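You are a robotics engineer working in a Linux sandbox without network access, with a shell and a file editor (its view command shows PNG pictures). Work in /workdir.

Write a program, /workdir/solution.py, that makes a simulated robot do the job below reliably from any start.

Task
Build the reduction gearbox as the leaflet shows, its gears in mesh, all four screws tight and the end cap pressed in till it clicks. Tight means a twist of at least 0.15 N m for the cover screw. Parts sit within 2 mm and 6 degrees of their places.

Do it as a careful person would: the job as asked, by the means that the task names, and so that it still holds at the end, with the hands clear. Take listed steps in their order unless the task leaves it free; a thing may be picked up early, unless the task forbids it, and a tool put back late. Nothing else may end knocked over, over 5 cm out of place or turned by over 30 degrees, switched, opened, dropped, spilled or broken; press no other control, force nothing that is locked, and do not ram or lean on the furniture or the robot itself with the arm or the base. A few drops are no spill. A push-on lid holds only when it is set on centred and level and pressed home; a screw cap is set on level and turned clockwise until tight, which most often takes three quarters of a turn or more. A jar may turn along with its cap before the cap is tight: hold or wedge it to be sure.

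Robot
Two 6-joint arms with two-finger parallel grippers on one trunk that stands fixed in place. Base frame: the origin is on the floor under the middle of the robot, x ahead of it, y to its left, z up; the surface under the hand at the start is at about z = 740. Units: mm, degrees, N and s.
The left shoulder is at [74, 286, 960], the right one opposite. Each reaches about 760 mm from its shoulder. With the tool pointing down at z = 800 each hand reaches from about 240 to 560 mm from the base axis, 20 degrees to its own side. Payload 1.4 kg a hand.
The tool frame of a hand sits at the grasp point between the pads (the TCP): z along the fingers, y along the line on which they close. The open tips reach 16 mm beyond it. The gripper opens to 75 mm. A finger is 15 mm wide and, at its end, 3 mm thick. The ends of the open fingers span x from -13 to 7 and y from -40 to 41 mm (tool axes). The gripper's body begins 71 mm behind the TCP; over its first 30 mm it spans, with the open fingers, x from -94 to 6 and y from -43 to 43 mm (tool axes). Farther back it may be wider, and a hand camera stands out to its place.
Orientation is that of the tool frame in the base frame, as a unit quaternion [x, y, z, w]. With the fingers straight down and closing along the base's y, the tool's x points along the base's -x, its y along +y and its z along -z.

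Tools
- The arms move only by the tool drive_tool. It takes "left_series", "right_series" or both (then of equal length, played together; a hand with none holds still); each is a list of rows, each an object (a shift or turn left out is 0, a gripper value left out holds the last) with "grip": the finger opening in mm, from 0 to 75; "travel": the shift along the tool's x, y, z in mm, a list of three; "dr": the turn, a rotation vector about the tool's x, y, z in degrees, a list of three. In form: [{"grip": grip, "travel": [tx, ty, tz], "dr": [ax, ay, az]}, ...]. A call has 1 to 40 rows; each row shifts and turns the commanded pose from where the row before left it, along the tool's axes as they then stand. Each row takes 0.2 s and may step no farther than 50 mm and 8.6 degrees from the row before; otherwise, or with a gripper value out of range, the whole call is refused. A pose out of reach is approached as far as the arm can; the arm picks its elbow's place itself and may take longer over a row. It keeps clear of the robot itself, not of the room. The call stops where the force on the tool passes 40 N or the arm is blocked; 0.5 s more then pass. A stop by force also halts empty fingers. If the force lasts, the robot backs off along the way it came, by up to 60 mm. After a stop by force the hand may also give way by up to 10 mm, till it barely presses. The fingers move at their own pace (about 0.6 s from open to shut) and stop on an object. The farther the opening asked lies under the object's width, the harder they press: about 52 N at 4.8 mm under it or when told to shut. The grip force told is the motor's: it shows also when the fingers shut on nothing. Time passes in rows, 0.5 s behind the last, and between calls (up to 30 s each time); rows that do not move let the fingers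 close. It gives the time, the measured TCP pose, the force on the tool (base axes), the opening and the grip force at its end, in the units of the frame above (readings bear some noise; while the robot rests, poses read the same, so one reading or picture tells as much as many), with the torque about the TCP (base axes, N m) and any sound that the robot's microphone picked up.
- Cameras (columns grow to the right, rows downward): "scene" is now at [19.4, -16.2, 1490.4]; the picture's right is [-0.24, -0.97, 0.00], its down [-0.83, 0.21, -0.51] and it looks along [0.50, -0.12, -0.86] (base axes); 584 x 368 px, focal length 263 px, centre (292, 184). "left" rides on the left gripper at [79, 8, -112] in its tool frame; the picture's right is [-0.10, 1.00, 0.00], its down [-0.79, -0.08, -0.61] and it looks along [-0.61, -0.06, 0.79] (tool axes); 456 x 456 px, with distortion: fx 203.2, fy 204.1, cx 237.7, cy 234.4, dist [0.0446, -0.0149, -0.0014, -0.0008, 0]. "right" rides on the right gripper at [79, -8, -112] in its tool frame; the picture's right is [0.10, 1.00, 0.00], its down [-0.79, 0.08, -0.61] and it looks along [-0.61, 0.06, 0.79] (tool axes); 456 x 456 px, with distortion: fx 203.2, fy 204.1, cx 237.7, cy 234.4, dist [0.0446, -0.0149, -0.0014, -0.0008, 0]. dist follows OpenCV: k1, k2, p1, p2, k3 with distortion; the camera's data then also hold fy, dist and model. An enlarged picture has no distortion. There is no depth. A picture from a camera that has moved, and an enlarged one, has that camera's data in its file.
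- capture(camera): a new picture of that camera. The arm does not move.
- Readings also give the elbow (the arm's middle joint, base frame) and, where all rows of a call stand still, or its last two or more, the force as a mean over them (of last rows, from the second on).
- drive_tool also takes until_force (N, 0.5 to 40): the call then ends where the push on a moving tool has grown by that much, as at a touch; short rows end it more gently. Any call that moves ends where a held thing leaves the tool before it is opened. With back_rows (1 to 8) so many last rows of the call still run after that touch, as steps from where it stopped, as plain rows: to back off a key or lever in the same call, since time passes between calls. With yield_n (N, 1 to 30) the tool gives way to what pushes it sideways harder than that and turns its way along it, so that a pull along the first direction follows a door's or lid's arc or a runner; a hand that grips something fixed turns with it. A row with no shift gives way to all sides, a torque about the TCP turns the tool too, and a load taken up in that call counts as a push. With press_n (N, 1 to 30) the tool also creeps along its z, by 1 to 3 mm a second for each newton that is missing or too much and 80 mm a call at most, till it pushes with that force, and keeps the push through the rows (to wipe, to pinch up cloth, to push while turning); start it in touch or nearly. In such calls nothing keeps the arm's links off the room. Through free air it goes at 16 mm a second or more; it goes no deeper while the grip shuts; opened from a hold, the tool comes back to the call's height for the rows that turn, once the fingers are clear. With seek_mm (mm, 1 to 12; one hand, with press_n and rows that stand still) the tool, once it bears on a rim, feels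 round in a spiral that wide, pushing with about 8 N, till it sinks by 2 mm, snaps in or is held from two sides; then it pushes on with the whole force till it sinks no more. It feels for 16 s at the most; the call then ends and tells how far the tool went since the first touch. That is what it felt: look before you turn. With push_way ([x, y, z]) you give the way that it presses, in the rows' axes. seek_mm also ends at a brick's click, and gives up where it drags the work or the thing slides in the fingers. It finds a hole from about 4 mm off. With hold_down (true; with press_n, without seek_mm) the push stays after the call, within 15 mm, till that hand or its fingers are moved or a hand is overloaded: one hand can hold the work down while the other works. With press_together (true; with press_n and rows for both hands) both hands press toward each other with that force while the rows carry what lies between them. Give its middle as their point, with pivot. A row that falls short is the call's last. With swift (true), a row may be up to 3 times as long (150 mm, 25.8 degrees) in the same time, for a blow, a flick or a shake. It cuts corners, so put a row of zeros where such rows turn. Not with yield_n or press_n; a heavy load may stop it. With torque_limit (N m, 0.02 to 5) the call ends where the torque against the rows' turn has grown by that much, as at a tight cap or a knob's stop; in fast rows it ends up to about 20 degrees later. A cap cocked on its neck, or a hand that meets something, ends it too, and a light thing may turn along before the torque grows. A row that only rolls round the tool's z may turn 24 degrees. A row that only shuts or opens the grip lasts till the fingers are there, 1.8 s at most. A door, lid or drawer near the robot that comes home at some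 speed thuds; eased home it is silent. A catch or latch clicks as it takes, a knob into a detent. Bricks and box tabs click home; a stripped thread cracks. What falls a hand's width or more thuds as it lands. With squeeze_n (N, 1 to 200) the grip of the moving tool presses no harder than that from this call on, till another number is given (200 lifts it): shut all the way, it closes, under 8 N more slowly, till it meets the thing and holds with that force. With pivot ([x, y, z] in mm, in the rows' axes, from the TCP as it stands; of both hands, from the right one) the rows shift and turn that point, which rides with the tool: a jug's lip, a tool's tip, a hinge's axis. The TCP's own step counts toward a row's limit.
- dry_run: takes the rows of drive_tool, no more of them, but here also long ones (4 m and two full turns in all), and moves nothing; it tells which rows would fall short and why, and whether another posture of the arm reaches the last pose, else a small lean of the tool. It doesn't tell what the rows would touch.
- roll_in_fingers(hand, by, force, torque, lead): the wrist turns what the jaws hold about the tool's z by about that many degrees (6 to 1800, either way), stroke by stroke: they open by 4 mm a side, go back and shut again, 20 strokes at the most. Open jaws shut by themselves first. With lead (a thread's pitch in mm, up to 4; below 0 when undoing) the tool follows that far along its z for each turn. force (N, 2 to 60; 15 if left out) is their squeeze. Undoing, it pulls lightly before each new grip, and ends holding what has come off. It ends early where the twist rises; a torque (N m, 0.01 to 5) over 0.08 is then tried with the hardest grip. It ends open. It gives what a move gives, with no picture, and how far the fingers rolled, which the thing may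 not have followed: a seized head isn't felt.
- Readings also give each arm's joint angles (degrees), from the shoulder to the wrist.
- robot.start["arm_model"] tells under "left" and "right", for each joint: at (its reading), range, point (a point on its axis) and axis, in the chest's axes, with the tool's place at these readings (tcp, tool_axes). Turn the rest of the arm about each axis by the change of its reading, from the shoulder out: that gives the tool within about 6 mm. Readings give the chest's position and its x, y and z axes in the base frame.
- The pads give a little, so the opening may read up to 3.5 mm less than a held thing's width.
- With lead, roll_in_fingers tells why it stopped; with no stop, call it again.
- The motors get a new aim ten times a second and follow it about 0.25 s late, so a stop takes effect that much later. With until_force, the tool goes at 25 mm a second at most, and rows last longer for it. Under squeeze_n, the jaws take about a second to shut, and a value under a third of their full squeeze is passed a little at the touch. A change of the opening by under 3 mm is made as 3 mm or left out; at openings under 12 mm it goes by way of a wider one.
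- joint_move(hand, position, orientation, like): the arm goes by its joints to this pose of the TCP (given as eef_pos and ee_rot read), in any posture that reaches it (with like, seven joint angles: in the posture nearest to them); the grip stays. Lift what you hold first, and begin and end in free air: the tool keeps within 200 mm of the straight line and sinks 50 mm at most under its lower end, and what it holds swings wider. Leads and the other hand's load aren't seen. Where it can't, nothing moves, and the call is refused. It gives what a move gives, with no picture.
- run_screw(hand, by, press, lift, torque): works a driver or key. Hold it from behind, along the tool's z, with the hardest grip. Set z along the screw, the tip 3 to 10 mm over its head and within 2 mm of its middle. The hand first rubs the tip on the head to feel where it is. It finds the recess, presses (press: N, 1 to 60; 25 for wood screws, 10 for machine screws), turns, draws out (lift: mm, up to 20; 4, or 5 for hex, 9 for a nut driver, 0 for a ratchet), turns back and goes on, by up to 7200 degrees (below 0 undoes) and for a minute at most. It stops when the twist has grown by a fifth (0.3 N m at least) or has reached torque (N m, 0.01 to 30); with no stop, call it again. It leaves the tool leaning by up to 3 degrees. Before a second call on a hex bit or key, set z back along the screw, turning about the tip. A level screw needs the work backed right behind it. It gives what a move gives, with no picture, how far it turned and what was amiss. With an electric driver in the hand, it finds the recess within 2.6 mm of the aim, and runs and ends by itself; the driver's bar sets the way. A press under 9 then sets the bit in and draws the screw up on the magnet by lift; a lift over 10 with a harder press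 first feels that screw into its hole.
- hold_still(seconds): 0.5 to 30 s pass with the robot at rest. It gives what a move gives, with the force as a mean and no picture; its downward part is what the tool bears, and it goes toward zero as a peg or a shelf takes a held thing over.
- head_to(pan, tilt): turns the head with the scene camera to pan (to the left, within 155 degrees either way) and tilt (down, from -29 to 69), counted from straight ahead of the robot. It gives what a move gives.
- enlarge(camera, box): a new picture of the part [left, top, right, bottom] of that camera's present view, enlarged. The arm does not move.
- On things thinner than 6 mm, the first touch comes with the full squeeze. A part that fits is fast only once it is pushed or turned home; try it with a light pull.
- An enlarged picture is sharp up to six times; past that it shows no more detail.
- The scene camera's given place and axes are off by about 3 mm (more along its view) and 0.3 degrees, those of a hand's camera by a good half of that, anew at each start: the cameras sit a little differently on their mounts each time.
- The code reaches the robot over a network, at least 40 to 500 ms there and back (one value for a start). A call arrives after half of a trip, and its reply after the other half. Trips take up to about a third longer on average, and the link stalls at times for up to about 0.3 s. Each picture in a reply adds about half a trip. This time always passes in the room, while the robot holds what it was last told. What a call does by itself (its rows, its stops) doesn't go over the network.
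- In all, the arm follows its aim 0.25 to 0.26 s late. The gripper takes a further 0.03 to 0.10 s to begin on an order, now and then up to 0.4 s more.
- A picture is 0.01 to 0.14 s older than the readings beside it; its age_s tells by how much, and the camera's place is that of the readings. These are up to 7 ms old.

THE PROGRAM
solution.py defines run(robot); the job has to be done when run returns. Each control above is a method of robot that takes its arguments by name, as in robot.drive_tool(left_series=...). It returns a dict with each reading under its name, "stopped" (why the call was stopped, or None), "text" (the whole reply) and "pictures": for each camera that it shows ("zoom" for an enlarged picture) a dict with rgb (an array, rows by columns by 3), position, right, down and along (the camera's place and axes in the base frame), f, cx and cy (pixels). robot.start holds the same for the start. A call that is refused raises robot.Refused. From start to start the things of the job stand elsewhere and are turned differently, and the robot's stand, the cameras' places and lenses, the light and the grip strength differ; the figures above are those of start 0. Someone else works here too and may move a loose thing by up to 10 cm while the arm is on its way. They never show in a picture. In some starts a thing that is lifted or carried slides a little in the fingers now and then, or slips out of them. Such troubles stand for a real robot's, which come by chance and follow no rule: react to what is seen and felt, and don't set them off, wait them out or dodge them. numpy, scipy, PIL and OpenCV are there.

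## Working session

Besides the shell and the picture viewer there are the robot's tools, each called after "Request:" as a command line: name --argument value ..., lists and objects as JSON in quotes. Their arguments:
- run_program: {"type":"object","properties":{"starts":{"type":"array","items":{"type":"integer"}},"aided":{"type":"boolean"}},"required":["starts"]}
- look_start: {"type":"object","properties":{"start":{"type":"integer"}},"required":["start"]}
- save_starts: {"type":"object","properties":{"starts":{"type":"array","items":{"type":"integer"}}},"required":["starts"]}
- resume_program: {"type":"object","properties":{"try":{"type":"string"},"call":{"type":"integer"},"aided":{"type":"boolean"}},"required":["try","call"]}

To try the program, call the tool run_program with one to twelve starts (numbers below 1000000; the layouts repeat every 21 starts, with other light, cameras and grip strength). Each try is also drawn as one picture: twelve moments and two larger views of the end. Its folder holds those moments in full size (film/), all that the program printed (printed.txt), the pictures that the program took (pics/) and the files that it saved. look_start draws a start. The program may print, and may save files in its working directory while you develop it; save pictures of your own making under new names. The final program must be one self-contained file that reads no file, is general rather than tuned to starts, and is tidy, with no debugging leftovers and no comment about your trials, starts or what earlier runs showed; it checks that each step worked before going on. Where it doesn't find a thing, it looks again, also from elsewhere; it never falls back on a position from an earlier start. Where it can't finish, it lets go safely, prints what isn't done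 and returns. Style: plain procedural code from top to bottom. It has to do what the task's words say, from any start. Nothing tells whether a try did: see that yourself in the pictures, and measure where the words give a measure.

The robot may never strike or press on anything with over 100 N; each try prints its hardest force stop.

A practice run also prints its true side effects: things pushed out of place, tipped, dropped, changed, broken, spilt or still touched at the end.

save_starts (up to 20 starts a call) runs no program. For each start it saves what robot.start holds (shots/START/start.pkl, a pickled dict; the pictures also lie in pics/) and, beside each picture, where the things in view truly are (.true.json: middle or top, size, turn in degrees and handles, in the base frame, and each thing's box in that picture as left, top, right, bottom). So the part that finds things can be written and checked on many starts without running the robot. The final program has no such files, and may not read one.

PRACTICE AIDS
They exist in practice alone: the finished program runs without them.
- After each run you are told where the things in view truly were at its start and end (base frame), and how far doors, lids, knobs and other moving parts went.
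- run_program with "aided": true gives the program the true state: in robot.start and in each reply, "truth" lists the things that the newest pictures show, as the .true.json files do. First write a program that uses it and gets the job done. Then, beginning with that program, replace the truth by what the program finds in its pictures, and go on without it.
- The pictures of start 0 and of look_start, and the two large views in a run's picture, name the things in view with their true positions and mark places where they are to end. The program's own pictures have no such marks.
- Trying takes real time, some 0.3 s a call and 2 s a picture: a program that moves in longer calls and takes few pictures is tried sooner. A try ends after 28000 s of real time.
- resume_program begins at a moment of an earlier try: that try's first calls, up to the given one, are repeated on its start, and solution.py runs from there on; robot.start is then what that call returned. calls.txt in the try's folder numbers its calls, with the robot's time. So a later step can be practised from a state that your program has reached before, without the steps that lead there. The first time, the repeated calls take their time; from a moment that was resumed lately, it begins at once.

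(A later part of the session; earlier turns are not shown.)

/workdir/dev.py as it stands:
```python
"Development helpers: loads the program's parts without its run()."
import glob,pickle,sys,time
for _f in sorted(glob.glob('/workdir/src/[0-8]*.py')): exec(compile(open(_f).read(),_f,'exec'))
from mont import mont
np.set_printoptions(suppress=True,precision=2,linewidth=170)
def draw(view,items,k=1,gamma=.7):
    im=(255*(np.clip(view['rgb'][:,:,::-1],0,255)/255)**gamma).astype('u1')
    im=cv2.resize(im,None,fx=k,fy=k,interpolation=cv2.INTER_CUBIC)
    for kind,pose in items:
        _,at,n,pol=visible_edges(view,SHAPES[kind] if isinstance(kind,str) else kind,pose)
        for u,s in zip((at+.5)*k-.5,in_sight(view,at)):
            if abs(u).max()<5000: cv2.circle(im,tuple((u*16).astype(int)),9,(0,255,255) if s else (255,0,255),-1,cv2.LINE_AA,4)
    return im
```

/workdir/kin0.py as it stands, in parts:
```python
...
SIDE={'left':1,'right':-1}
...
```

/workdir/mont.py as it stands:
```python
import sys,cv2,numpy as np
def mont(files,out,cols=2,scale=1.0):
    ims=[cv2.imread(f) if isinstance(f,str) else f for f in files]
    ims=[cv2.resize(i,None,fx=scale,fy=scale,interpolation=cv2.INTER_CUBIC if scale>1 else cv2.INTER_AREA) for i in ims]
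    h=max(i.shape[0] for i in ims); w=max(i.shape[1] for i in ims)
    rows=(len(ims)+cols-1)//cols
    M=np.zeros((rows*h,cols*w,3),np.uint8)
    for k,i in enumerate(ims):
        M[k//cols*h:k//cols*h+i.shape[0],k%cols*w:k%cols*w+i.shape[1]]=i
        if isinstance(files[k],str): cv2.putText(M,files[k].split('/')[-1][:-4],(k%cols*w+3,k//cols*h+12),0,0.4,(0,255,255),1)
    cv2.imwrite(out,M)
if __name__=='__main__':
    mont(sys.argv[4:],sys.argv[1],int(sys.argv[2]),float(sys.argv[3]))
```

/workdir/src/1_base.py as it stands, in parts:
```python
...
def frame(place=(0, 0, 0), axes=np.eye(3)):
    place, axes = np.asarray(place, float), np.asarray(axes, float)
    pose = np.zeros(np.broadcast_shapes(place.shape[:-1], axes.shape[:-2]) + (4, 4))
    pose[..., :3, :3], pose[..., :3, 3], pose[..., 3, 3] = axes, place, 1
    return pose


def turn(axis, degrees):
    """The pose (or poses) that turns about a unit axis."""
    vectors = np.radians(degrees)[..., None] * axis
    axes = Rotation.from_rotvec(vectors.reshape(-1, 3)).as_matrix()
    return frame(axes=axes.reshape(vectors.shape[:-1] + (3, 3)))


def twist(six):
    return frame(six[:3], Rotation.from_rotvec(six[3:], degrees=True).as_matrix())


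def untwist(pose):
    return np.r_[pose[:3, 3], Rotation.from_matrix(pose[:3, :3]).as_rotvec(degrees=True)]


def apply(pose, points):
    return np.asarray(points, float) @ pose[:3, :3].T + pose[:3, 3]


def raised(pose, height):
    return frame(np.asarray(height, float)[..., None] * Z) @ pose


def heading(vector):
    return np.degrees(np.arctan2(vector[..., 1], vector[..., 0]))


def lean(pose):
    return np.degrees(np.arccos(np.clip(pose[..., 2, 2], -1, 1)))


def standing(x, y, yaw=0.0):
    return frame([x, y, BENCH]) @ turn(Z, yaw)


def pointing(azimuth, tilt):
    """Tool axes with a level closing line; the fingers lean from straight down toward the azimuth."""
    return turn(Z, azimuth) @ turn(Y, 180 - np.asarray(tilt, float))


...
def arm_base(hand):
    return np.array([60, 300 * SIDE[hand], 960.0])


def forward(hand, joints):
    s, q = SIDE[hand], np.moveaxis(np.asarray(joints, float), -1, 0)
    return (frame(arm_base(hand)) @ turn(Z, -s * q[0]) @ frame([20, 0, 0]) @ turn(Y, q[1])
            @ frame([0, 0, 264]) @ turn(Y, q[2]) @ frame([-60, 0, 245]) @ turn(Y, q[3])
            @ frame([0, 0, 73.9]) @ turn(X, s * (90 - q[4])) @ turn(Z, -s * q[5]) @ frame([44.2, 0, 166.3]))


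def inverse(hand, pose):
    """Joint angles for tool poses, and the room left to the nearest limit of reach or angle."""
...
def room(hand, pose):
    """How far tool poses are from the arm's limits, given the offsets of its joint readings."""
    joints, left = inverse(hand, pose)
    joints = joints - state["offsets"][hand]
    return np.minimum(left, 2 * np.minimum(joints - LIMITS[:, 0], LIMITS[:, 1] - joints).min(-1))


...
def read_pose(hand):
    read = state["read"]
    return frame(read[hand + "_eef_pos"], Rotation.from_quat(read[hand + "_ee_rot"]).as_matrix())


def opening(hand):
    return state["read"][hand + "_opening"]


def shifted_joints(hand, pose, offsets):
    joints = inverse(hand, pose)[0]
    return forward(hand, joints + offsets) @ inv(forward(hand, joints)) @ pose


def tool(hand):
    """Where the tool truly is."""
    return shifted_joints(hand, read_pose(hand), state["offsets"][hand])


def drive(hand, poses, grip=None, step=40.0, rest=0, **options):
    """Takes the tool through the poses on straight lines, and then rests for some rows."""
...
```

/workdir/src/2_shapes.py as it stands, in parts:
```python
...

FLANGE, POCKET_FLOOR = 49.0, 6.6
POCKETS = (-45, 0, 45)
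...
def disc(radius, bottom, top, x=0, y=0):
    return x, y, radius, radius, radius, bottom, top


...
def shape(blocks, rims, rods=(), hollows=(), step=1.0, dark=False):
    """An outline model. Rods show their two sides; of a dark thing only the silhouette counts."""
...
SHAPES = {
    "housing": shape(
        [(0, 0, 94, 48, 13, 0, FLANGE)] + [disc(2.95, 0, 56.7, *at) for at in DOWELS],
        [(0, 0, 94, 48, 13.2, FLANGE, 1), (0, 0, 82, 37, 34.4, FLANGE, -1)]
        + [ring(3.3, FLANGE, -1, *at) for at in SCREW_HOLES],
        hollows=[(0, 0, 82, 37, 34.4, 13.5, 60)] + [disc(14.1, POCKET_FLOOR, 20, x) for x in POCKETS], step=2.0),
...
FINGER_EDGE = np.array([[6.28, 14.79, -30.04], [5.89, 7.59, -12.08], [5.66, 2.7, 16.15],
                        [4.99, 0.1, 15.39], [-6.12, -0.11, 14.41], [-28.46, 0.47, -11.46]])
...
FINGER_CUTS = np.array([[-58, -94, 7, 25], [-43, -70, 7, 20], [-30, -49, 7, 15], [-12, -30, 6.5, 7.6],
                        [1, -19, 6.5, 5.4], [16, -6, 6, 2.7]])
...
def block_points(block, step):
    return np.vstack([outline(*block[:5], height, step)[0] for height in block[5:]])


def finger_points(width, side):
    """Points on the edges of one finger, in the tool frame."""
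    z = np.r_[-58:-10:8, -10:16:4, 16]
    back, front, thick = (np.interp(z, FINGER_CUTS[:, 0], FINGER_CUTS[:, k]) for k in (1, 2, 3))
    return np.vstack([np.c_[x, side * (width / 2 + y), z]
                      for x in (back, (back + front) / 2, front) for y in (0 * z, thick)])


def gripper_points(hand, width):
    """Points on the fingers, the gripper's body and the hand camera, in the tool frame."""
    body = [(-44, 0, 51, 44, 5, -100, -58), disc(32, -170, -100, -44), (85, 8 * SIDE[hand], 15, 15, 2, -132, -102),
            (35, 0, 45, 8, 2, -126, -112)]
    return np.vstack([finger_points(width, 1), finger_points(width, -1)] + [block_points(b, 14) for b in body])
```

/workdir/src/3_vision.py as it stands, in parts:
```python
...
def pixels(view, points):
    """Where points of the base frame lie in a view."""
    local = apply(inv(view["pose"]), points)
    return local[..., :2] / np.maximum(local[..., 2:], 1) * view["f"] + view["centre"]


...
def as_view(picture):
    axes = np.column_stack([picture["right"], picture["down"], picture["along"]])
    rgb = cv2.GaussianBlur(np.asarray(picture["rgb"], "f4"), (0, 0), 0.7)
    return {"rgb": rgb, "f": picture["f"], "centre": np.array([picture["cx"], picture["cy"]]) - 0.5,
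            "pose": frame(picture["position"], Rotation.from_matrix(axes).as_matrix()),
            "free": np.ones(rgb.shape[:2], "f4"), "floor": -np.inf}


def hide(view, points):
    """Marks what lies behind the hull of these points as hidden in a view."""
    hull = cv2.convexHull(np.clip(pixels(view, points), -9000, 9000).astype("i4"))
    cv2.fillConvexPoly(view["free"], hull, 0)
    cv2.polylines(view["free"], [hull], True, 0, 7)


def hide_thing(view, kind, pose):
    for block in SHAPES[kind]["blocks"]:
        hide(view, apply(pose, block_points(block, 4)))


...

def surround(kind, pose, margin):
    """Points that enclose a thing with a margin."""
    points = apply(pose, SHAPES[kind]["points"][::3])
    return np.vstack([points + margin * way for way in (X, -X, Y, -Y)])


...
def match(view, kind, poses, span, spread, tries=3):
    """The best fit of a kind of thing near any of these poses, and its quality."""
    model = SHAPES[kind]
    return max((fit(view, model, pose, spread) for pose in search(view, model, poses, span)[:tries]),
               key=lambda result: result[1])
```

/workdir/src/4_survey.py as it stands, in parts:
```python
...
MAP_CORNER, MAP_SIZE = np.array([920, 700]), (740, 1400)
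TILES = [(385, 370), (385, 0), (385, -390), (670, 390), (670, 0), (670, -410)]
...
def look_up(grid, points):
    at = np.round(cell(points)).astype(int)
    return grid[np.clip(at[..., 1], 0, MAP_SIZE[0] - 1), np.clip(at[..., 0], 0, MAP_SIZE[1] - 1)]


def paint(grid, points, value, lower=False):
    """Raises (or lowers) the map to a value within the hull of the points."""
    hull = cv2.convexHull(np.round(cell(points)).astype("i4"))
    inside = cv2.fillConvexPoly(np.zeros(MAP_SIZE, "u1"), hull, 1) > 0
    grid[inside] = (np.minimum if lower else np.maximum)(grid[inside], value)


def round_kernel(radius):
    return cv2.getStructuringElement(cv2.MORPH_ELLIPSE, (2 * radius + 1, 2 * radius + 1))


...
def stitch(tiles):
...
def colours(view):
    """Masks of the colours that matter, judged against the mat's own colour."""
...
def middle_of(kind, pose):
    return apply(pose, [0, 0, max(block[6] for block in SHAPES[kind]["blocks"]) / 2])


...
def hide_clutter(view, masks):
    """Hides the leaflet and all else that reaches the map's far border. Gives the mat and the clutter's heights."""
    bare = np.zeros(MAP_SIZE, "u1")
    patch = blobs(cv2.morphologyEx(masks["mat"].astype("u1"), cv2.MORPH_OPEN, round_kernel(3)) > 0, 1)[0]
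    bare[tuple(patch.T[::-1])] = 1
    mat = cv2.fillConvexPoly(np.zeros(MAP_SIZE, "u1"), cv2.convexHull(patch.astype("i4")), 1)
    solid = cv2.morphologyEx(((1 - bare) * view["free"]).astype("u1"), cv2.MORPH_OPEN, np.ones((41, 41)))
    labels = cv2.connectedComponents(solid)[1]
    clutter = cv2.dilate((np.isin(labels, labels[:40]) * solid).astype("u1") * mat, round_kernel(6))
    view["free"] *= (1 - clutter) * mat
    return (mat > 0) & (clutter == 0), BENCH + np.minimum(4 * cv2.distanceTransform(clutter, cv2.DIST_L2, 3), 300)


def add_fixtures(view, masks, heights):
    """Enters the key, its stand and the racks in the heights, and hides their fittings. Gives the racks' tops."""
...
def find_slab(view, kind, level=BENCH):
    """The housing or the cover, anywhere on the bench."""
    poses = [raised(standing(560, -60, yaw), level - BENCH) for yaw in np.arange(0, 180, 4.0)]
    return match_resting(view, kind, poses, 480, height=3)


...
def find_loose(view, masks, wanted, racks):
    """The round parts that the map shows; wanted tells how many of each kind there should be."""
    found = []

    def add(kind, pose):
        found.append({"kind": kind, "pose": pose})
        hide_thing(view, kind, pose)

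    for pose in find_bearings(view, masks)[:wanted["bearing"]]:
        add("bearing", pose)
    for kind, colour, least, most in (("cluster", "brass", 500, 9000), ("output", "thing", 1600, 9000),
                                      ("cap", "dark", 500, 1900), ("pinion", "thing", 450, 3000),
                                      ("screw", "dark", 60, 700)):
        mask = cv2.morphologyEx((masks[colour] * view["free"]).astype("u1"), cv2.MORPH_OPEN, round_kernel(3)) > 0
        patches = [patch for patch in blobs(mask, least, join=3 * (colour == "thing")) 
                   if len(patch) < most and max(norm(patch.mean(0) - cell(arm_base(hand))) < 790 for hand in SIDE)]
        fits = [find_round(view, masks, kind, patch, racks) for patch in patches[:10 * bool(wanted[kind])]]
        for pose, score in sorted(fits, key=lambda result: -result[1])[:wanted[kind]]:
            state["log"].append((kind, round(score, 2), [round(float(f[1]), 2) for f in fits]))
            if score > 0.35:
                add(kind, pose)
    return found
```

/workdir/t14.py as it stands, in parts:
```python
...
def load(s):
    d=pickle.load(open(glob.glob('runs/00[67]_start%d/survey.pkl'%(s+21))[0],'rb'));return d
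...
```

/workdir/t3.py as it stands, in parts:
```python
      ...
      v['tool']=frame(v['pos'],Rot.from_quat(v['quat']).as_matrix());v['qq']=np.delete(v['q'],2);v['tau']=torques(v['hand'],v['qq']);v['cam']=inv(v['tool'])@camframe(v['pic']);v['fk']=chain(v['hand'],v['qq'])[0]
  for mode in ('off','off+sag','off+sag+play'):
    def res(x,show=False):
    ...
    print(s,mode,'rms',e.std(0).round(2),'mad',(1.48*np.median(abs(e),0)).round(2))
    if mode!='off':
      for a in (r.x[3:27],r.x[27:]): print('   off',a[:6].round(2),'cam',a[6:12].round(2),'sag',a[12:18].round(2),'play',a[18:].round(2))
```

View /workdir/v/a.png

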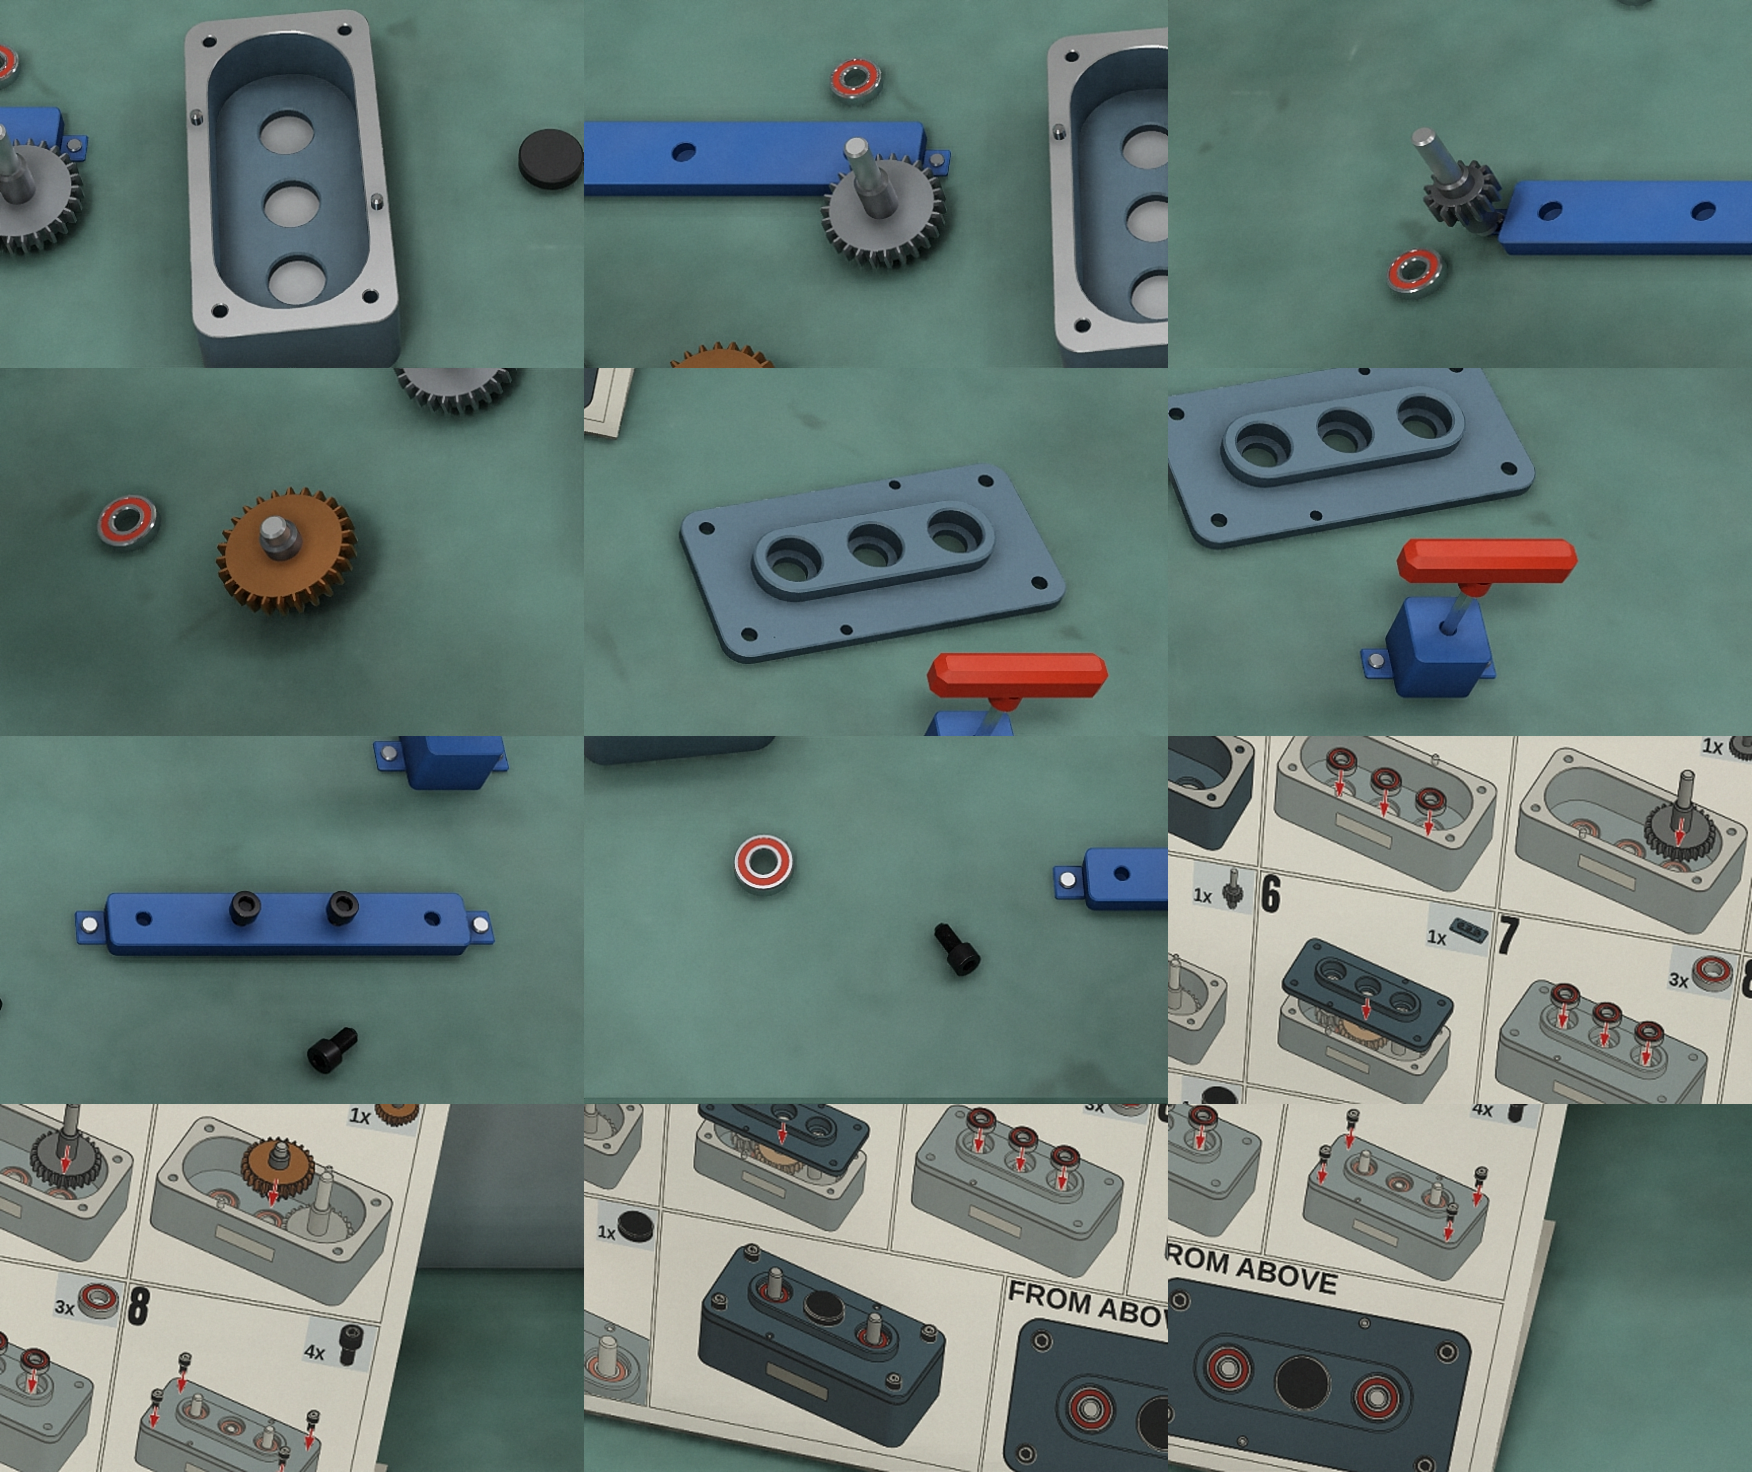

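```bash
cd /workdir; python - <<'E'
from dev import *
d=pickle.load(open('runs/009_start23/parts.pkl','rb'))
for v in d['pinion'][:3]+d['fingers'][:1]:
    T=frame(v['pos'],Rotation.from_quat(v['quat']).as_matrix());w=as_view(v['pic'])
    print((inv(T)@w['pose']).round(3)[:3].ravel(),w['f'],w['centre'])
st=pickle.load(open('shots/2/start.pkl','rb'))
print(st.keys()); print({k:(v if k!='rgb' else v.shape) for k,v in st['pictures']['left'].items()})
E
cat runs/009_start23/calls.txt | head -12; cat runs/007_start31/solution.py | tail -25
```

```text
[  -0.1    -0.79   -0.61   79.69    0.99   -0.08   -0.06    7.86   -0.     -0.61    0.79 -111.66] 829.6 [215. 321.]
[  -0.1    -0.79   -0.61   79.27    0.99   -0.08   -0.06    8.28    0.     -0.61    0.79 -111.65] 772.9 [225.6 405.1]
[  -0.1    -0.79   -0.61   79.67    0.99   -0.08   -0.06    8.19   -0.     -0.61    0.79 -111.55] 772.9 [225.6 405.1]
[  -0.1    -0.79   -0.61   78.78    0.99   -0.08   -0.06    8.18   -0.     -0.61    0.79 -111.47] 549.0 [228.9 172.8]
dict_keys(['stopped', 'text', 'clock', 'left_eef_pos', 'left_ee_rot', 'left_contact_force', 'left_wrist_torque', 'left_opening', 'left_grip_force', 'left_joint angles', 'left_elbow', 'right_eef_pos', 'right_ee_rot', 'right_contact_force', 'right_wrist_torque', 'right_opening', 'right_grip_force', 'right_joint angles', 'right_elbow', 'chest position', 'chest axes', 'head pan, tilt', 'pictures', 'arm_model'])
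{'position': array([ 229.2,  138.8, 1105.6]), 'right': array([0.1, 1. , 0. ]), 'down': array([ 0.78, -0.08,  0.62]), 'along': array([ 0.61, -0.06, -0.79]), 'f': 203.2, 'cx': 237.7, 'cy': 234.4, 'fy': 204.1, 'dist': array([ 0.04, -0.01, -0.  , -0.  ,  0.  ]), 'model': 'radial', 'age_s': 0.054, 'rgb': (456, 456, 3)}
1 1.6 s joint_move
2 4.1 s joint_move
3 5.7 s head_to
4 6.2 s capture
5 8.1 s drive_tool
6 10.7 s joint_move
7 12.1 s hold_still
8 12.6 s enlarge
9 13.3 s enlarge
10 15.7 s joint_move
11 17.2 s hold_still
12 17.6 s enlarge
    n=int(max(1,np.ceil(np.linalg.norm(p1-p0)/step),np.ceil(np.linalg.norm(w)/8)))
    rows=[];R=R0
    for i in range(n):
        rows.append({'travel':(R.T@(p1-p0)/n).tolist(),'dr':(w/n).tolist()})
        R=R@Rot.from_rotvec(np.radians(w/n)).as_matrix()
    return rows
def zoom(robot,p,cam,P,f):
    u,v=proj(p,P); H,W=p['rgb'].shape[:2]; k=p['f']/f
    u=np.clip(u,W/2*k,W-W/2*k); v=np.clip(v,H/2*k,H-H/2*k)
    r=robot.enlarge(camera=cam,box=[u-W/2*k,v-H/2*k,u+W/2*k,v+H/2*k])
    return r['pictures']['zoom'],r.get('truth')
def run(robot):
    t0=time.time()
    for h,s in (('left',1),('right',-1)):
        r=robot.joint_move(hand=h,position=[90,570*s,1000],orientation=Rot.from_matrix(ori(s*83)).as_quat().tolist())
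    r=robot.head_to(pan=0,tilt=58)
    r=robot.capture(camera='scene')
    p=r['pictures']['scene']; truth=r['truth']
    tiles=[]
    for P in ([385,370,740],[385,0,740],[385,-390,740],[670,390,740],[670,0,740],[670,-410,740]):
        tiles.append(zoom(robot,p,'scene',P,950)[0])
    c=[t for t in truth if 'housing' in t['name']][0]['centre']
    hz=zoom(robot,p,'scene',c,1400)[0]
    pickle.dump(dict(full=p,tiles=tiles,truth=truth,housing=hz),open('survey.pkl','wb'))
    print(t0,time.time()-t0)
```

```bash
cd /workdir; python - <<'E'
from dev import *
np.set_printoptions(precision=6)
for s in range(6):
  st=pickle.load(open('shots/%d/start.pkl'%s,'rb'))
  for h in SIDE:
    T=frame(st[h+'_eef_pos'],Rotation.from_quat(st[h+'_ee_rot']).as_matrix());w=as_view(st['pictures'][h])
    print(untwist(inv(T)@w['pose']))
print(st['left_eef_pos'],st['left_ee_rot'],st['pictures']['left']['position'],st['pictures']['left']['right'],st['left_joint angles'])
d=pickle.load(open('runs/009_start23/parts.pkl','rb'))
v=d['pinion'][0];print(v['pos'],v['quat'],v['pic']['position'],v['pic']['right'])
E
```

```text
[  79.15415     7.438145 -111.373222  -28.550032  -31.451519   91.699885]
[  78.658943   -7.83373  -112.975809  -30.539162  -27.874406   81.083587]
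[  79.216242    8.041584 -111.8       -28.490176  -31.439271   91.782774]
[  79.616162   -7.662038 -113.148486  -30.543637  -27.74436    81.109149]
[  78.870063    7.764531 -111.500876  -28.472898  -31.364096   91.702613]
[  79.815614   -7.614169 -113.115614  -30.610886  -27.727506   81.096006]
[  79.169861    8.064332 -111.701475  -28.410057  -31.457764   91.772466]
[  79.343265   -8.189006 -113.075535  -30.576904  -27.800651   81.094763]
[  79.44948     7.608311 -111.303116  -28.593243  -31.439518   91.741077]
[  78.51719    -8.289714 -113.334379  -30.587336  -27.80739    81.09941 ]
[  78.48595     7.549561 -111.543802  -28.444551  -31.211417   91.749878]
[  78.664011   -7.242236 -112.815528  -30.577642  -27.621457   81.035755]
[259.1, 466.7, 969.8] [-0.001, 1.0, 0.004, 0.0] [ 180.6  473.2 1081.4] [0.0944 0.9955 0.0093] [-34.2, 4.7, 0.0, 102.0, 73.0, 90.4, -34.1]
[353.8, 257.6, 810.5] [0.068, 0.924, -0.026, 0.375] [221.4 284.9 835.1] [0.2146 0.9739 0.0728]
```

```bash
cd /workdir; python - <<'E'
from dev import *
np.set_printoptions(precision=3)
for f in glob.glob('runs/008*/views.pkl'):
  d=pickle.load(open(f,'rb'));V=d['views'] if isinstance(d,dict) else d
  for h in SIDE:
    A=[];B=[];C=[]
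    for v in V:
      if v['hand']!=h: continue
      T=frame(v['pos'],Rotation.from_quat(v['quat']).as_matrix());w=as_view(v['pic'])['pose'];F=forward(h,np.delete(v['q'],2))
      A.append(untwist(inv(F)@T));B.append((inv(F)@w));C.append(inv(T)@w)
    M=B[0];B=np.array([untwist(b@inv(M)) for b in B]);C2=np.array([untwist(b@inv(M)) for b in C])
    print(h,len(A),'eef-fk',np.std(A,0),'cam-fk',B.std(0),'cam-eef',C2.std(0),np.mean([c[:3,3] for c in C],0))
R=[]
for s in range(20):
  st=pickle.load(open('shots/%d/start.pkl'%s,'rb'))
  r=[]
  for h in SIDE:
    T=frame(st[h+'_eef_pos'],Rotation.from_quat(st[h+'_ee_rot']).as_matrix());w=as_view(st['pictures'][h])['pose'];F=forward(h,np.delete(st[h+'_joint angles'],2))
    r+=[untwist(inv(F)@T),untwist(inv(F)@w),untwist(inv(T)@w)]
  R.append(r)
print(np.mean(R,0));print(np.std(R,0))
E
```

```text
left 30 eef-fk [0.273 0.229 0.244 0.072 0.072 0.069] cam-fk [0.369 0.278 0.23  0.049 0.041 0.048] cam-eef [0.326 0.179 0.167 0.052 0.058 0.048] [  79.352    7.89  -111.671]
right 30 eef-fk [0.257 0.265 0.195 0.059 0.055 0.058] cam-fk [0.488 0.344 0.287 0.045 0.042 0.046] cam-eef [0.412 0.259 0.243 0.047 0.05  0.043] [  78.747   -7.27  -113.014]
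left 30 eef-fk [0.226 0.289 0.253 0.072 0.061 0.06 ] cam-fk [0.369 0.487 0.255 0.048 0.036 0.043] cam-eef [0.295 0.402 0.184 0.053 0.048 0.035] [  79.518    7.723 -111.601]
right 30 eef-fk [0.278 0.227 0.216 0.054 0.062 0.058] cam-fk [0.449 0.526 0.235 0.037 0.042 0.039] cam-eef [0.41  0.511 0.206 0.046 0.053 0.033] [  79.056   -8.004 -113.473]
left 30 eef-fk [0.263 0.259 0.222 0.053 0.066 0.067] cam-fk [0.377 0.329 0.249 0.062 0.045 0.055] cam-eef [0.296 0.198 0.21  0.073 0.062 0.065] [  79.239    7.93  -111.819]
right 30 eef-fk [0.249 0.213 0.228 0.061 0.056 0.057] cam-fk [0.491 0.315 0.27  0.052 0.063 0.048] cam-eef [0.451 0.259 0.172 0.053 0.073 0.048] [  78.732   -7.288 -112.876]
[[  -0.196   -0.127    0.094    0.037    0.001    0.033]
 [  78.712    7.649 -111.446  -28.444  -31.371   91.766]
 [  78.914    7.657 -111.543  -28.48   -31.332   91.747]
 [  -0.154   -0.089    0.158   -0.033    0.013    0.017]
 [  78.766   -7.635 -112.941  -30.577  -27.698   81.096]
 [  78.944   -7.505 -113.086  -30.564  -27.726   81.067]]
[[0.248 0.197 0.162 0.048 0.053 0.066]
 [0.225 0.262 0.186 0.089 0.075 0.05 ]
 [0.255 0.28  0.17  0.072 0.08  0.051]
 [0.225 0.18  0.171 0.051 0.064 0.059]
 [0.497 0.49  0.196 0.062 0.077 0.042]
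 [0.481 0.456 0.191 0.064 0.081 0.057]]
```

```bash
cd /workdir; sed -e "s/  for mode in ('off','off+sag','off+sag+play'):/  for mode in ('off','off+sag+play','MEAN off','MEAN off+sag+play'):\n    if 'MEAN' in mode:\n      for h in SIDE:\n        m=np.mean([v['cam'][:3,3] for v in V if v['hand']==h],0)\n        for v in V:\n          if v['hand']==h: v['cam'][:3,3]=m/" -e "s/if mode!='off':/if 0:/" t3.py > t3b.py; python t3b.py
```

```text
23 off rms [0.77 0.78 1.22 0.37 0.28 0.18] mad [0.76 0.66 1.07 0.17 0.25 0.16]
23 off+sag+play rms [0.78 0.81 1.2  0.34 0.26 0.18] mad [0.6  0.65 0.99 0.15 0.19 0.14]
23 MEAN off rms [0.76 0.74 1.25 0.37 0.28 0.18] mad [0.85 0.51 0.94 0.18 0.26 0.16]
23 MEAN off+sag+play rms [0.77 0.75 1.23 0.34 0.26 0.18] mad [0.69 0.62 0.94 0.19 0.19 0.14]
44 off rms [0.68 0.62 1.14 0.28 0.29 0.15] mad [0.6  0.54 1.02 0.26 0.23 0.15]
44 off+sag+play rms [0.69 0.61 0.99 0.24 0.25 0.15] mad [0.54 0.44 1.01 0.21 0.19 0.15]
44 MEAN off rms [0.67 0.64 1.14 0.28 0.29 0.15] mad [0.55 0.63 0.99 0.26 0.23 0.15]
44 MEAN off+sag+play rms [0.68 0.65 0.98 0.24 0.25 0.15] mad [0.46 0.57 0.83 0.22 0.19 0.15]
24 off rms [0.69 1.09 1.17 0.43 0.32 0.19] mad [0.61 0.77 1.04 0.19 0.28 0.21]
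24 off+sag+play rms [0.66 1.09 1.11 0.41 0.31 0.18] mad [0.55 0.81 1.17 0.17 0.29 0.21]
24 MEAN off rms [0.64 1.11 1.19 0.42 0.32 0.19] mad [0.64 0.65 0.99 0.19 0.28 0.2 ]
24 MEAN off+sag+play rms [0.63 1.12 1.13 0.41 0.3  0.18] mad [0.56 0.74 1.22 0.17 0.26 0.2 ]
```

```bash
cd /workdir; python - <<'E'
import re
s=open('src/3_vision.py').read()
a=s.index('def zoom(');b=s.index('def surround(')
s=s[:a]+'''def enlarged(camera, whole, middle, share):
    """A picture of a share of a camera's whole view, round a pixel of it."""
    size = np.array(whole["rgb"].shape[1::-1], float)
    half = size / 2 * np.clip(share, 1 / 6, 1)
    middle = np.clip(middle, half, size - half)
    box = np.r_[middle - half, middle + half].tolist()
    return as_view(call("enlarge", camera=camera, box=box)["pictures"]["zoom"])


def zoom(camera, whole, points):
    at = pixels(whole, points)
    return enlarged(camera, whole, (at.min(0) + at.max(0)) / 2, (np.ptp(at, axis=0) / whole["rgb"].shape[1::-1]).max())


def hand_view(hand, points):
    """What the hand camera sees round the points, with the camera where it truly is."""
    pose = tool(hand)
    camera = pose @ state["mount"][hand]
    view = dict(zoom(hand, dict(state["lens"][hand], pose=camera), points), pose=camera)
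    for side in (1, -1):
        finger = finger_points(opening(hand), side)
        for part in (finger[:, 2] >= -11, finger[:, 2] <= -9):
            hide(view, apply(pose, finger[part]))
    hide(view, apply(pose, block_points((-44, 0, 51, 60, 5, -75, -56), 20)))
    return view


'''+s[b:]
open('src/3_vision.py','w').write(s)

s=open('src/2_shapes.py').read()
a=s.index('def finger_points(')
s=s[:a]+'''def finger_points(width, side):
    """Points on the two faces of one finger, in the tool frame."""
    z = np.r_[-58:-10:8, -10:15:4, 16]
    back, front, thick = (np.interp(z, FINGER_CUTS[:, 0], FINGER_CUTS[:, k]) for k in (1, 2, 3))
    return np.vstack([np.c_[back + share * (front - back), side * (width / 2 + y), z]
                      for share in np.linspace(0, 1, 7) for y in (0 * z, thick)])


def both_fingers(width):
    return np.vstack([finger_points(width, 1), finger_points(width, -1)])


def body_points(hand):
    """Points on the gripper's body and the hand camera, in the tool frame."""
    blocks = [(-44, 0, 51, 44, 5, -100, -58), (-44, 0, 36, 29, 5, -58, -58), (-44, 0, 21, 14, 5, -58, -58),
              disc(32, -170, -135, -44), (85, 8 * SIDE[hand], 15, 15, 2, -132, -102), (35, 0, 45, 8, 2, -126, -112)]
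    return np.vstack([block_points(block, 14) for block in blocks])
'''
open('src/2_shapes.py','w').write(s)
s=open('src/4_survey.py').read()
s=s.replace('''            state["log"].append((kind, round(score, 2), [round(float(f[1]), 2) for f in fits]))\n''','')
open('src/4_survey.py','w').write(s)
E
cat > src/5_motion.py <<'E'


# ---------------------------------------------------------------- keeping clear

MARGINS = {1: np.inf, 3: 3.0, 6: 1.0, 12: 0.3}   # what it costs a grasp to come so near to something


def built():
    """The kinds and poses of the parts that are in the gearbox so far."""
    return [(kind, state["housing"]["pose"] @ seat) for kind, seat in state["built"]]


def obstacles(spare=None):
    """Maps of the heights of everything but one thing, widened by each margin."""
    heights = state["fixtures"].copy()
    things = [(thing["kind"], thing["pose"]) for thing in state["things"] if thing is not spare] + built()
    for kind, pose in sorted(things, key=lambda item: not SHAPES[item[0]]["hollows"]):
        for block in SHAPES[kind]["blocks"]:
            points = apply(pose, block_points(block, 3))
            paint(heights, points, points[:, 2].max())
        for hollow in SHAPES[kind]["hollows"]:
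            paint(heights, apply(pose, block_points(hollow, 3)), pose[2, 3] + max(hollow[5], 0), lower=True)
    return {margin: cv2.dilate(heights, round_kernel(margin)) for margin in MARGINS}


def clearance(heights, poses, points):
    """For each tool pose, by how much the points of the tool frame stay above a map."""
    places = points @ np.swapaxes(poses[..., :3, :3], -1, -2) + poses[..., None, :3, 3]
    return (places[..., 2] - look_up(heights, places)).min(-1)


def hand_points(hand):
    """Points on the hand and on what it holds, in the tool frame."""
    points = [both_fingers(opening(hand)), body_points(hand)]
    if state["held"][hand]:
        thing, grasp = state["held"][hand]
        points += [apply(inv(grasp), block_points(block, 8)) for block in SHAPES[thing["kind"]]["blocks"]]
    return np.vstack(points)


def route(hand, goal):
    """Tool poses up, across at the lowest level that clears everything, and down to the goal."""
    start, points = tool(hand), hand_points(hand)
    heights = obstacles(state["held"][hand] and state["held"][hand][0])[12]
    for level in np.arange(BENCH + 40, BENCH + 300, 15):
        ends = np.array([raised(pose, max(0, level - pose[2, 3])) for pose in (start, goal)])
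        joints = np.clip(inverse(hand, ends)[0], LIMITS[:, 0] + [0, 0, 18, 0, 0, 0] + 1, LIMITS[:, 1] - 1)
        if clearance(heights, forward(hand, np.linspace(*joints, 50)), points).min() > 14:
            break
    path = forward(hand, np.linspace(*joints, 50))
    steps = inv(path[:-1]) @ path[1:]
    pace = max(max(norm(six[:3]) / 44, norm(six[3:]) / 7.8) for six in map(untwist, steps))
    return list(forward(hand, np.linspace(*joints, int(49 * pace) + 2))) + [goal]


def travel(hand, goal, grip=None):
    """Takes a hand to a pose in free air, with the other arm out of its way."""
    for other in SIDE:
        if other != hand:
            park(other)
    state["parked"].discard(hand)
    return drive(hand, route(hand, goal), grip=grip, step=45, rest=1)


def park(hand):
    if hand not in state["parked"]:
        rest = frame([90, 570 * SIDE[hand], 1000]) @ pointing(83 * SIDE[hand], 0)
        drive(hand, route(hand, rest), step=45)
        state["parked"].add(hand)


def viewpoints(hand, target, aims):
    """Free tool poses in which a point lies at one of the aims in the tool frame."""
    azimuth = heading(target - arm_base(hand))
    poses = np.array([frame(target) @ pointing(azimuth + aside, tilt) @ frame(-np.array(aim, float))
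                      for aim in aims for aside in range(-75, 76, 25) for tilt in (-20, 0, 15, 30)])
    return poses[(room(hand, poses) > 10) & (clearance(obstacles()[12], poses, hand_points(hand)) > 25)]


# ---------------------------------------------------------------- calibration

def calibrate_camera(hand):
    """Finds where the hand camera sits on the gripper, from the outline of the open fingers."""
    points, tangents = [], []
    for side in (1, -1):
        corners = (FINGER_EDGE + Y * opening(hand) / 2) * [1, side, 1]
        for a, b in zip(corners, corners[1:]):
            shares = np.linspace(0.12, 0.88, 24) if norm(b - a) > 5 else np.linspace(0.3, 0.7, 4)
            points.append(a + np.outer(shares, b - a))
            tangents.append(np.tile(side * (b - a) / norm(b - a), (len(shares), 1)))
    model = {"points": np.vstack(points), "tangents": np.vstack(tangents), "polarity": -np.ones(len(np.vstack(points)))}
    lens = dict(state["lens"][hand], pose=state["mount"][hand])
    view = dict(zoom(hand, lens, model["points"] * [1, 1.15, 1]), pose=lens["pose"])
    pose, quality = fit(view, model, np.eye(4), (2, 2, 2, 0.12, 0.12, 0.12), reaches=(14, 12, 8, 5, 3, 2.5))
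    if quality > 0.5:
        state["mount"][hand] = inv(pose) @ lens["pose"]
    return quality > 0.5


def solve_offsets(sightings):
    """The offsets of the joint readings and the housing's pose that agree best with the sightings."""
    guess = state["housing"]["pose"]

    def unpack(numbers):
        return dict(zip(SIDE, numbers[3:].reshape(2, 6))), guess @ twist(np.r_[numbers[:2], 0, 0, 0, numbers[2]])

    def errors(numbers):
        offsets, housing = unpack(numbers)
        misses = [untwist(inv(housing) @ shifted_joints(hand, read, offsets[hand]) @ seen)
                  for hand, read, seen in sightings]
        return np.r_[(np.array(misses) / [0.8, 0.8, 1.1, 0.25, 0.25, 0.17]).ravel(), numbers / np.r_[6, 6, 2, [2] * 12]]

    solution = least_squares(errors, np.zeros(15), loss="soft_l1")
    state["offsets"], state["housing"]["pose"] = unpack(solution.x)
    return abs(solution.fun[:-15]).reshape(-1, 6).max(1)


def calibrate_arms():
    """Looks at the housing from five postures of each arm. Tells whether the sightings agree."""
    sightings, housing = [], state["housing"]
    for hand in SIDE:
        poses = viewpoints(hand, apply(housing["pose"], Z * FLANGE), [(-40, 0, 80), (-90, 0, 100), (-130, 0, 170)])
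        joints, order = inverse(hand, poses)[0], [0]
        for _ in range(4):
            order.append(norm((joints[:, None] - joints[order]) / [1, 1, 1, 1, 1, 2], axis=2).min(1).argmax())
        for count, index in enumerate(sorted(order, key=lambda k: abs(joints[k, 5] - joints[0, 5]) * np.sign(joints[k, 5]))):
            travel(hand, poses[index], grip=75)
            if count == 0:
                calibrate_camera(hand)
            view = hand_view(hand, surround("housing", housing["pose"], 20 if count else 60))
            guesses = [housing["pose"] @ turn(Z, yaw) for yaw in (0, -3, 3, -6, 6)]
            pose, quality = match(view, "housing", guesses, 25 if count else 60, (15, 15, 15, 4, 4, 4))
            pose, quality = fit(view, SHAPES["housing"], pose, (15, 15, 15, 4, 4, 4))
            if quality > 0.55:
                sightings.append((hand, read_pose(hand), inv(tool(hand)) @ pose))
                misses = solve_offsets(sightings)
    return len(sightings) > 5 and all(sum(miss < 5 and seen[0] == hand for miss, seen in zip(misses, sightings)) > 3
                                      for hand in SIDE)


# ---------------------------------------------------------------- surveying

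def top_of_gearbox():
    """The kind of the gearbox's part that shows from above, and its pose on the housing."""
    return ("cover", frame(Z * FLANGE)) if "cover" in dict(state["built"]) else ("housing", np.eye(4))


def head_tiles():
    for hand in SIDE:
        park(hand)
    whole = state["lens"]["scene"]
    return [enlarged("scene", whole, pixels(whole, [x, y, BENCH]), whole["f"] / 950) for x, y in TILES]


def wanted():
    """How many parts of each kind are still loose on the bench."""
    gone = [kind for kind, _ in state["built"]] + [held[0]["kind"] for held in state["held"].values() if held]
    return {kind: count - gone.count(kind) for kind, count in COUNTS.items()}


def survey(tiles):
    """Maps the bench anew from the head camera's pictures."""
    view = stitch([dict(tile, pose=state["head error"] @ tile["pose"]) for tile in tiles])
    masks, (kind, seat) = colours(view), top_of_gearbox()
    pose, quality = find_slab(view, kind, BENCH + seat[2, 3])
    if quality > 0.35:
        yaw, before = heading(pose[:3, 0]), heading(state["housing"]["pose"][:3, 0])
        state["housing"]["pose"] = standing(*pose[:2, 3], before + (yaw - before + 90) % 180 - 90)
    things = [state["housing"]] + [held[0] for held in state["held"].values() if held]
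    for kind, pose in [("housing", state["housing"]["pose"])] + built():
        hide_thing(view, kind, pose)
    if wanted()["cover"]:
        pose, quality = find_slab(view, "cover")
        if quality > 0.35:
            things.append({"kind": "cover", "pose": standing(*pose[:2, 3], heading(pose[:3, 0]))})
            hide_thing(view, "cover", pose)
    state["mat"], state["fixtures"] = hide_clutter(view, masks)
    racks = add_fixtures(view, masks, state["fixtures"])
    state["things"] = things + find_loose(view, masks, wanted(), racks)


def prepare(robot):
    """Maps the bench and calibrates the arms and cameras."""
    housing = {"kind": "housing", "pose": standing(500, 0, 90)}
    state.update(robot=robot, read=dict(robot.start), housing=housing, things=[], built=[], parked=set(),
                 held=dict.fromkeys(SIDE), offsets=dict.fromkeys(SIDE, np.zeros(6)),
                 fixtures=np.full(MAP_SIZE, BENCH + 120, "f4"))
    state["lens"] = {hand: as_view(robot.start["pictures"][hand]) for hand in SIDE}
    state["mount"] = {hand: inv(read_pose(hand)) @ state["lens"][hand]["pose"] for hand in SIDE}
    call("head_to", pan=0, tilt=58)
    state["lens"]["scene"] = as_view(call("capture", camera="scene")["pictures"]["scene"])
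    for _ in range(3):
        state["head error"] = np.eye(4)
        tiles = head_tiles()
        survey(tiles)
        view = zoom("scene", state["lens"]["scene"], surround("housing", housing["pose"], 25))
        seen, _ = match(view, "housing", [housing["pose"]], 15, (20, 20, 20, 3, 3, 3))
        if calibrate_arms():
            break
    state["head error"] = housing["pose"] @ inv(seen)
    survey(tiles)
E
python - <<'E'
s=open('/workdir/src/2_shapes.py').read()
s=s.replace('''FLANGE, POCKET_FLOOR''','''COUNTS = {"bearing": 6, "output": 1, "cluster": 1, "pinion": 1, "cover": 1, "screw": 4, "cap": 1}
FLANGE, POCKET_FLOOR''',1)
open('/workdir/src/2_shapes.py','w').write(s)
s=open('/workdir/src/4_survey.py').read()
s=s.replace('''BENCH + np.minimum(4 * cv2.distanceTransform(clutter, cv2.DIST_L2, 3), 300)''','''BENCH + np.minimum(4 * cv2.distanceTransform(clutter, cv2.DIST_L2, 3), 300)''')
open('/workdir/src/4_survey.py','w').write(s)
E
cat > build.py <<'E'
"python build.py [extra files]: joins src/*.py (and practice-only files) into solution.py"
import glob,sys
parts=sorted(glob.glob('/workdir/src/[0-9]*.py'))+sys.argv[1:]
open('/workdir/solution.py','w').write(''.join(open(f).read() for f in parts))
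E
mkdir -p tests; cat > tests/log.py <<'E'


# ======== practice-only logging
import pickle, time, os, traceback
np.set_printoptions(suppress=True, precision=2, linewidth=200)
DEV = {"n": 0, "fits": [], "truth": {}}
def log(*a): print("[%d %.0fs]" % (DEV["n"], state["read"].get("clock", 0)), *a)
_call = call
def call(control, **k):
    DEV["n"] += 1
    r = _call(control, **k)
    for t in r.get("truth") or []: DEV["truth"].setdefault(t["name"], []).append(t)
    if r.get("stopped"): log("STOP", control, r["stopped"])
    return r
_enlarged = enlarged
def enlarged(*a):
    v = _enlarged(*a); v["n"] = DEV["n"]; return v
_fit = fit
def fit(view, model, pose, *a, **k):
    r = _fit(view, model, pose, *a, **k)
    if "n" in view:
        kind = [n for n, m in SHAPES.items() if m is model]
        DEV["fits"].append((view["n"], kind[0] if kind else model, view["pose"], view["f"], view["centre"], r[0], r[1], pose))
    return r
def save(name):
    keep = {k: v for k, v in state.items() if k != "robot"}
    keep["read"] = {k: v for k, v in state["read"].items() if k != "pictures"}
    keep["lens"] = {k: dict(v, rgb=np.zeros(v["rgb"].shape[:2] + (0,)), free=None) for k, v in state["lens"].items()}
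    import gzip
    pickle.dump((DEV["n"], keep), gzip.open("%s.pkl.gz" % name, "wb", compresslevel=1))
    log("saved", name)
def restore(robot, path):
    import gzip
    DEV["n"], keep = pickle.load(gzip.open(path, "rb"))
    state.update(keep, robot=robot)
def guarded(f):
    def run(robot):
        try: f(robot)
        except Exception: traceback.print_exc(); print(traceback.format_exc())
        finally: pickle.dump(DEV["fits"], open("fits.pkl", "wb"))
    return run
E
cat > tests/a.py <<'E'
_so = solve_offsets
def solve_offsets(s):
    r = _so(s); log(s[-1][0], "miss", r, "off", state["offsets"][s[-1][0]], untwist(state["housing"]["pose"])); return r
_cc = calibrate_camera
def calibrate_camera(h):
    m = state["mount"][h]; r = _cc(h); log(h, "mount", r, DEV["fits"][-1][6], untwist(state["mount"][h] @ inv(m))); return r
@guarded
def run(robot):
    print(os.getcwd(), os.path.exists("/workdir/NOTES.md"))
    prepare(robot)
    for t in state["things"]: print(t["kind"], middle_of(t["kind"], t["pose"]).round(1), lean(t["pose"]).round())
    save("prepared")
E
python build.py tests/log.py tests/a.py; python -c "import solution"
```

```text
(no output)
```

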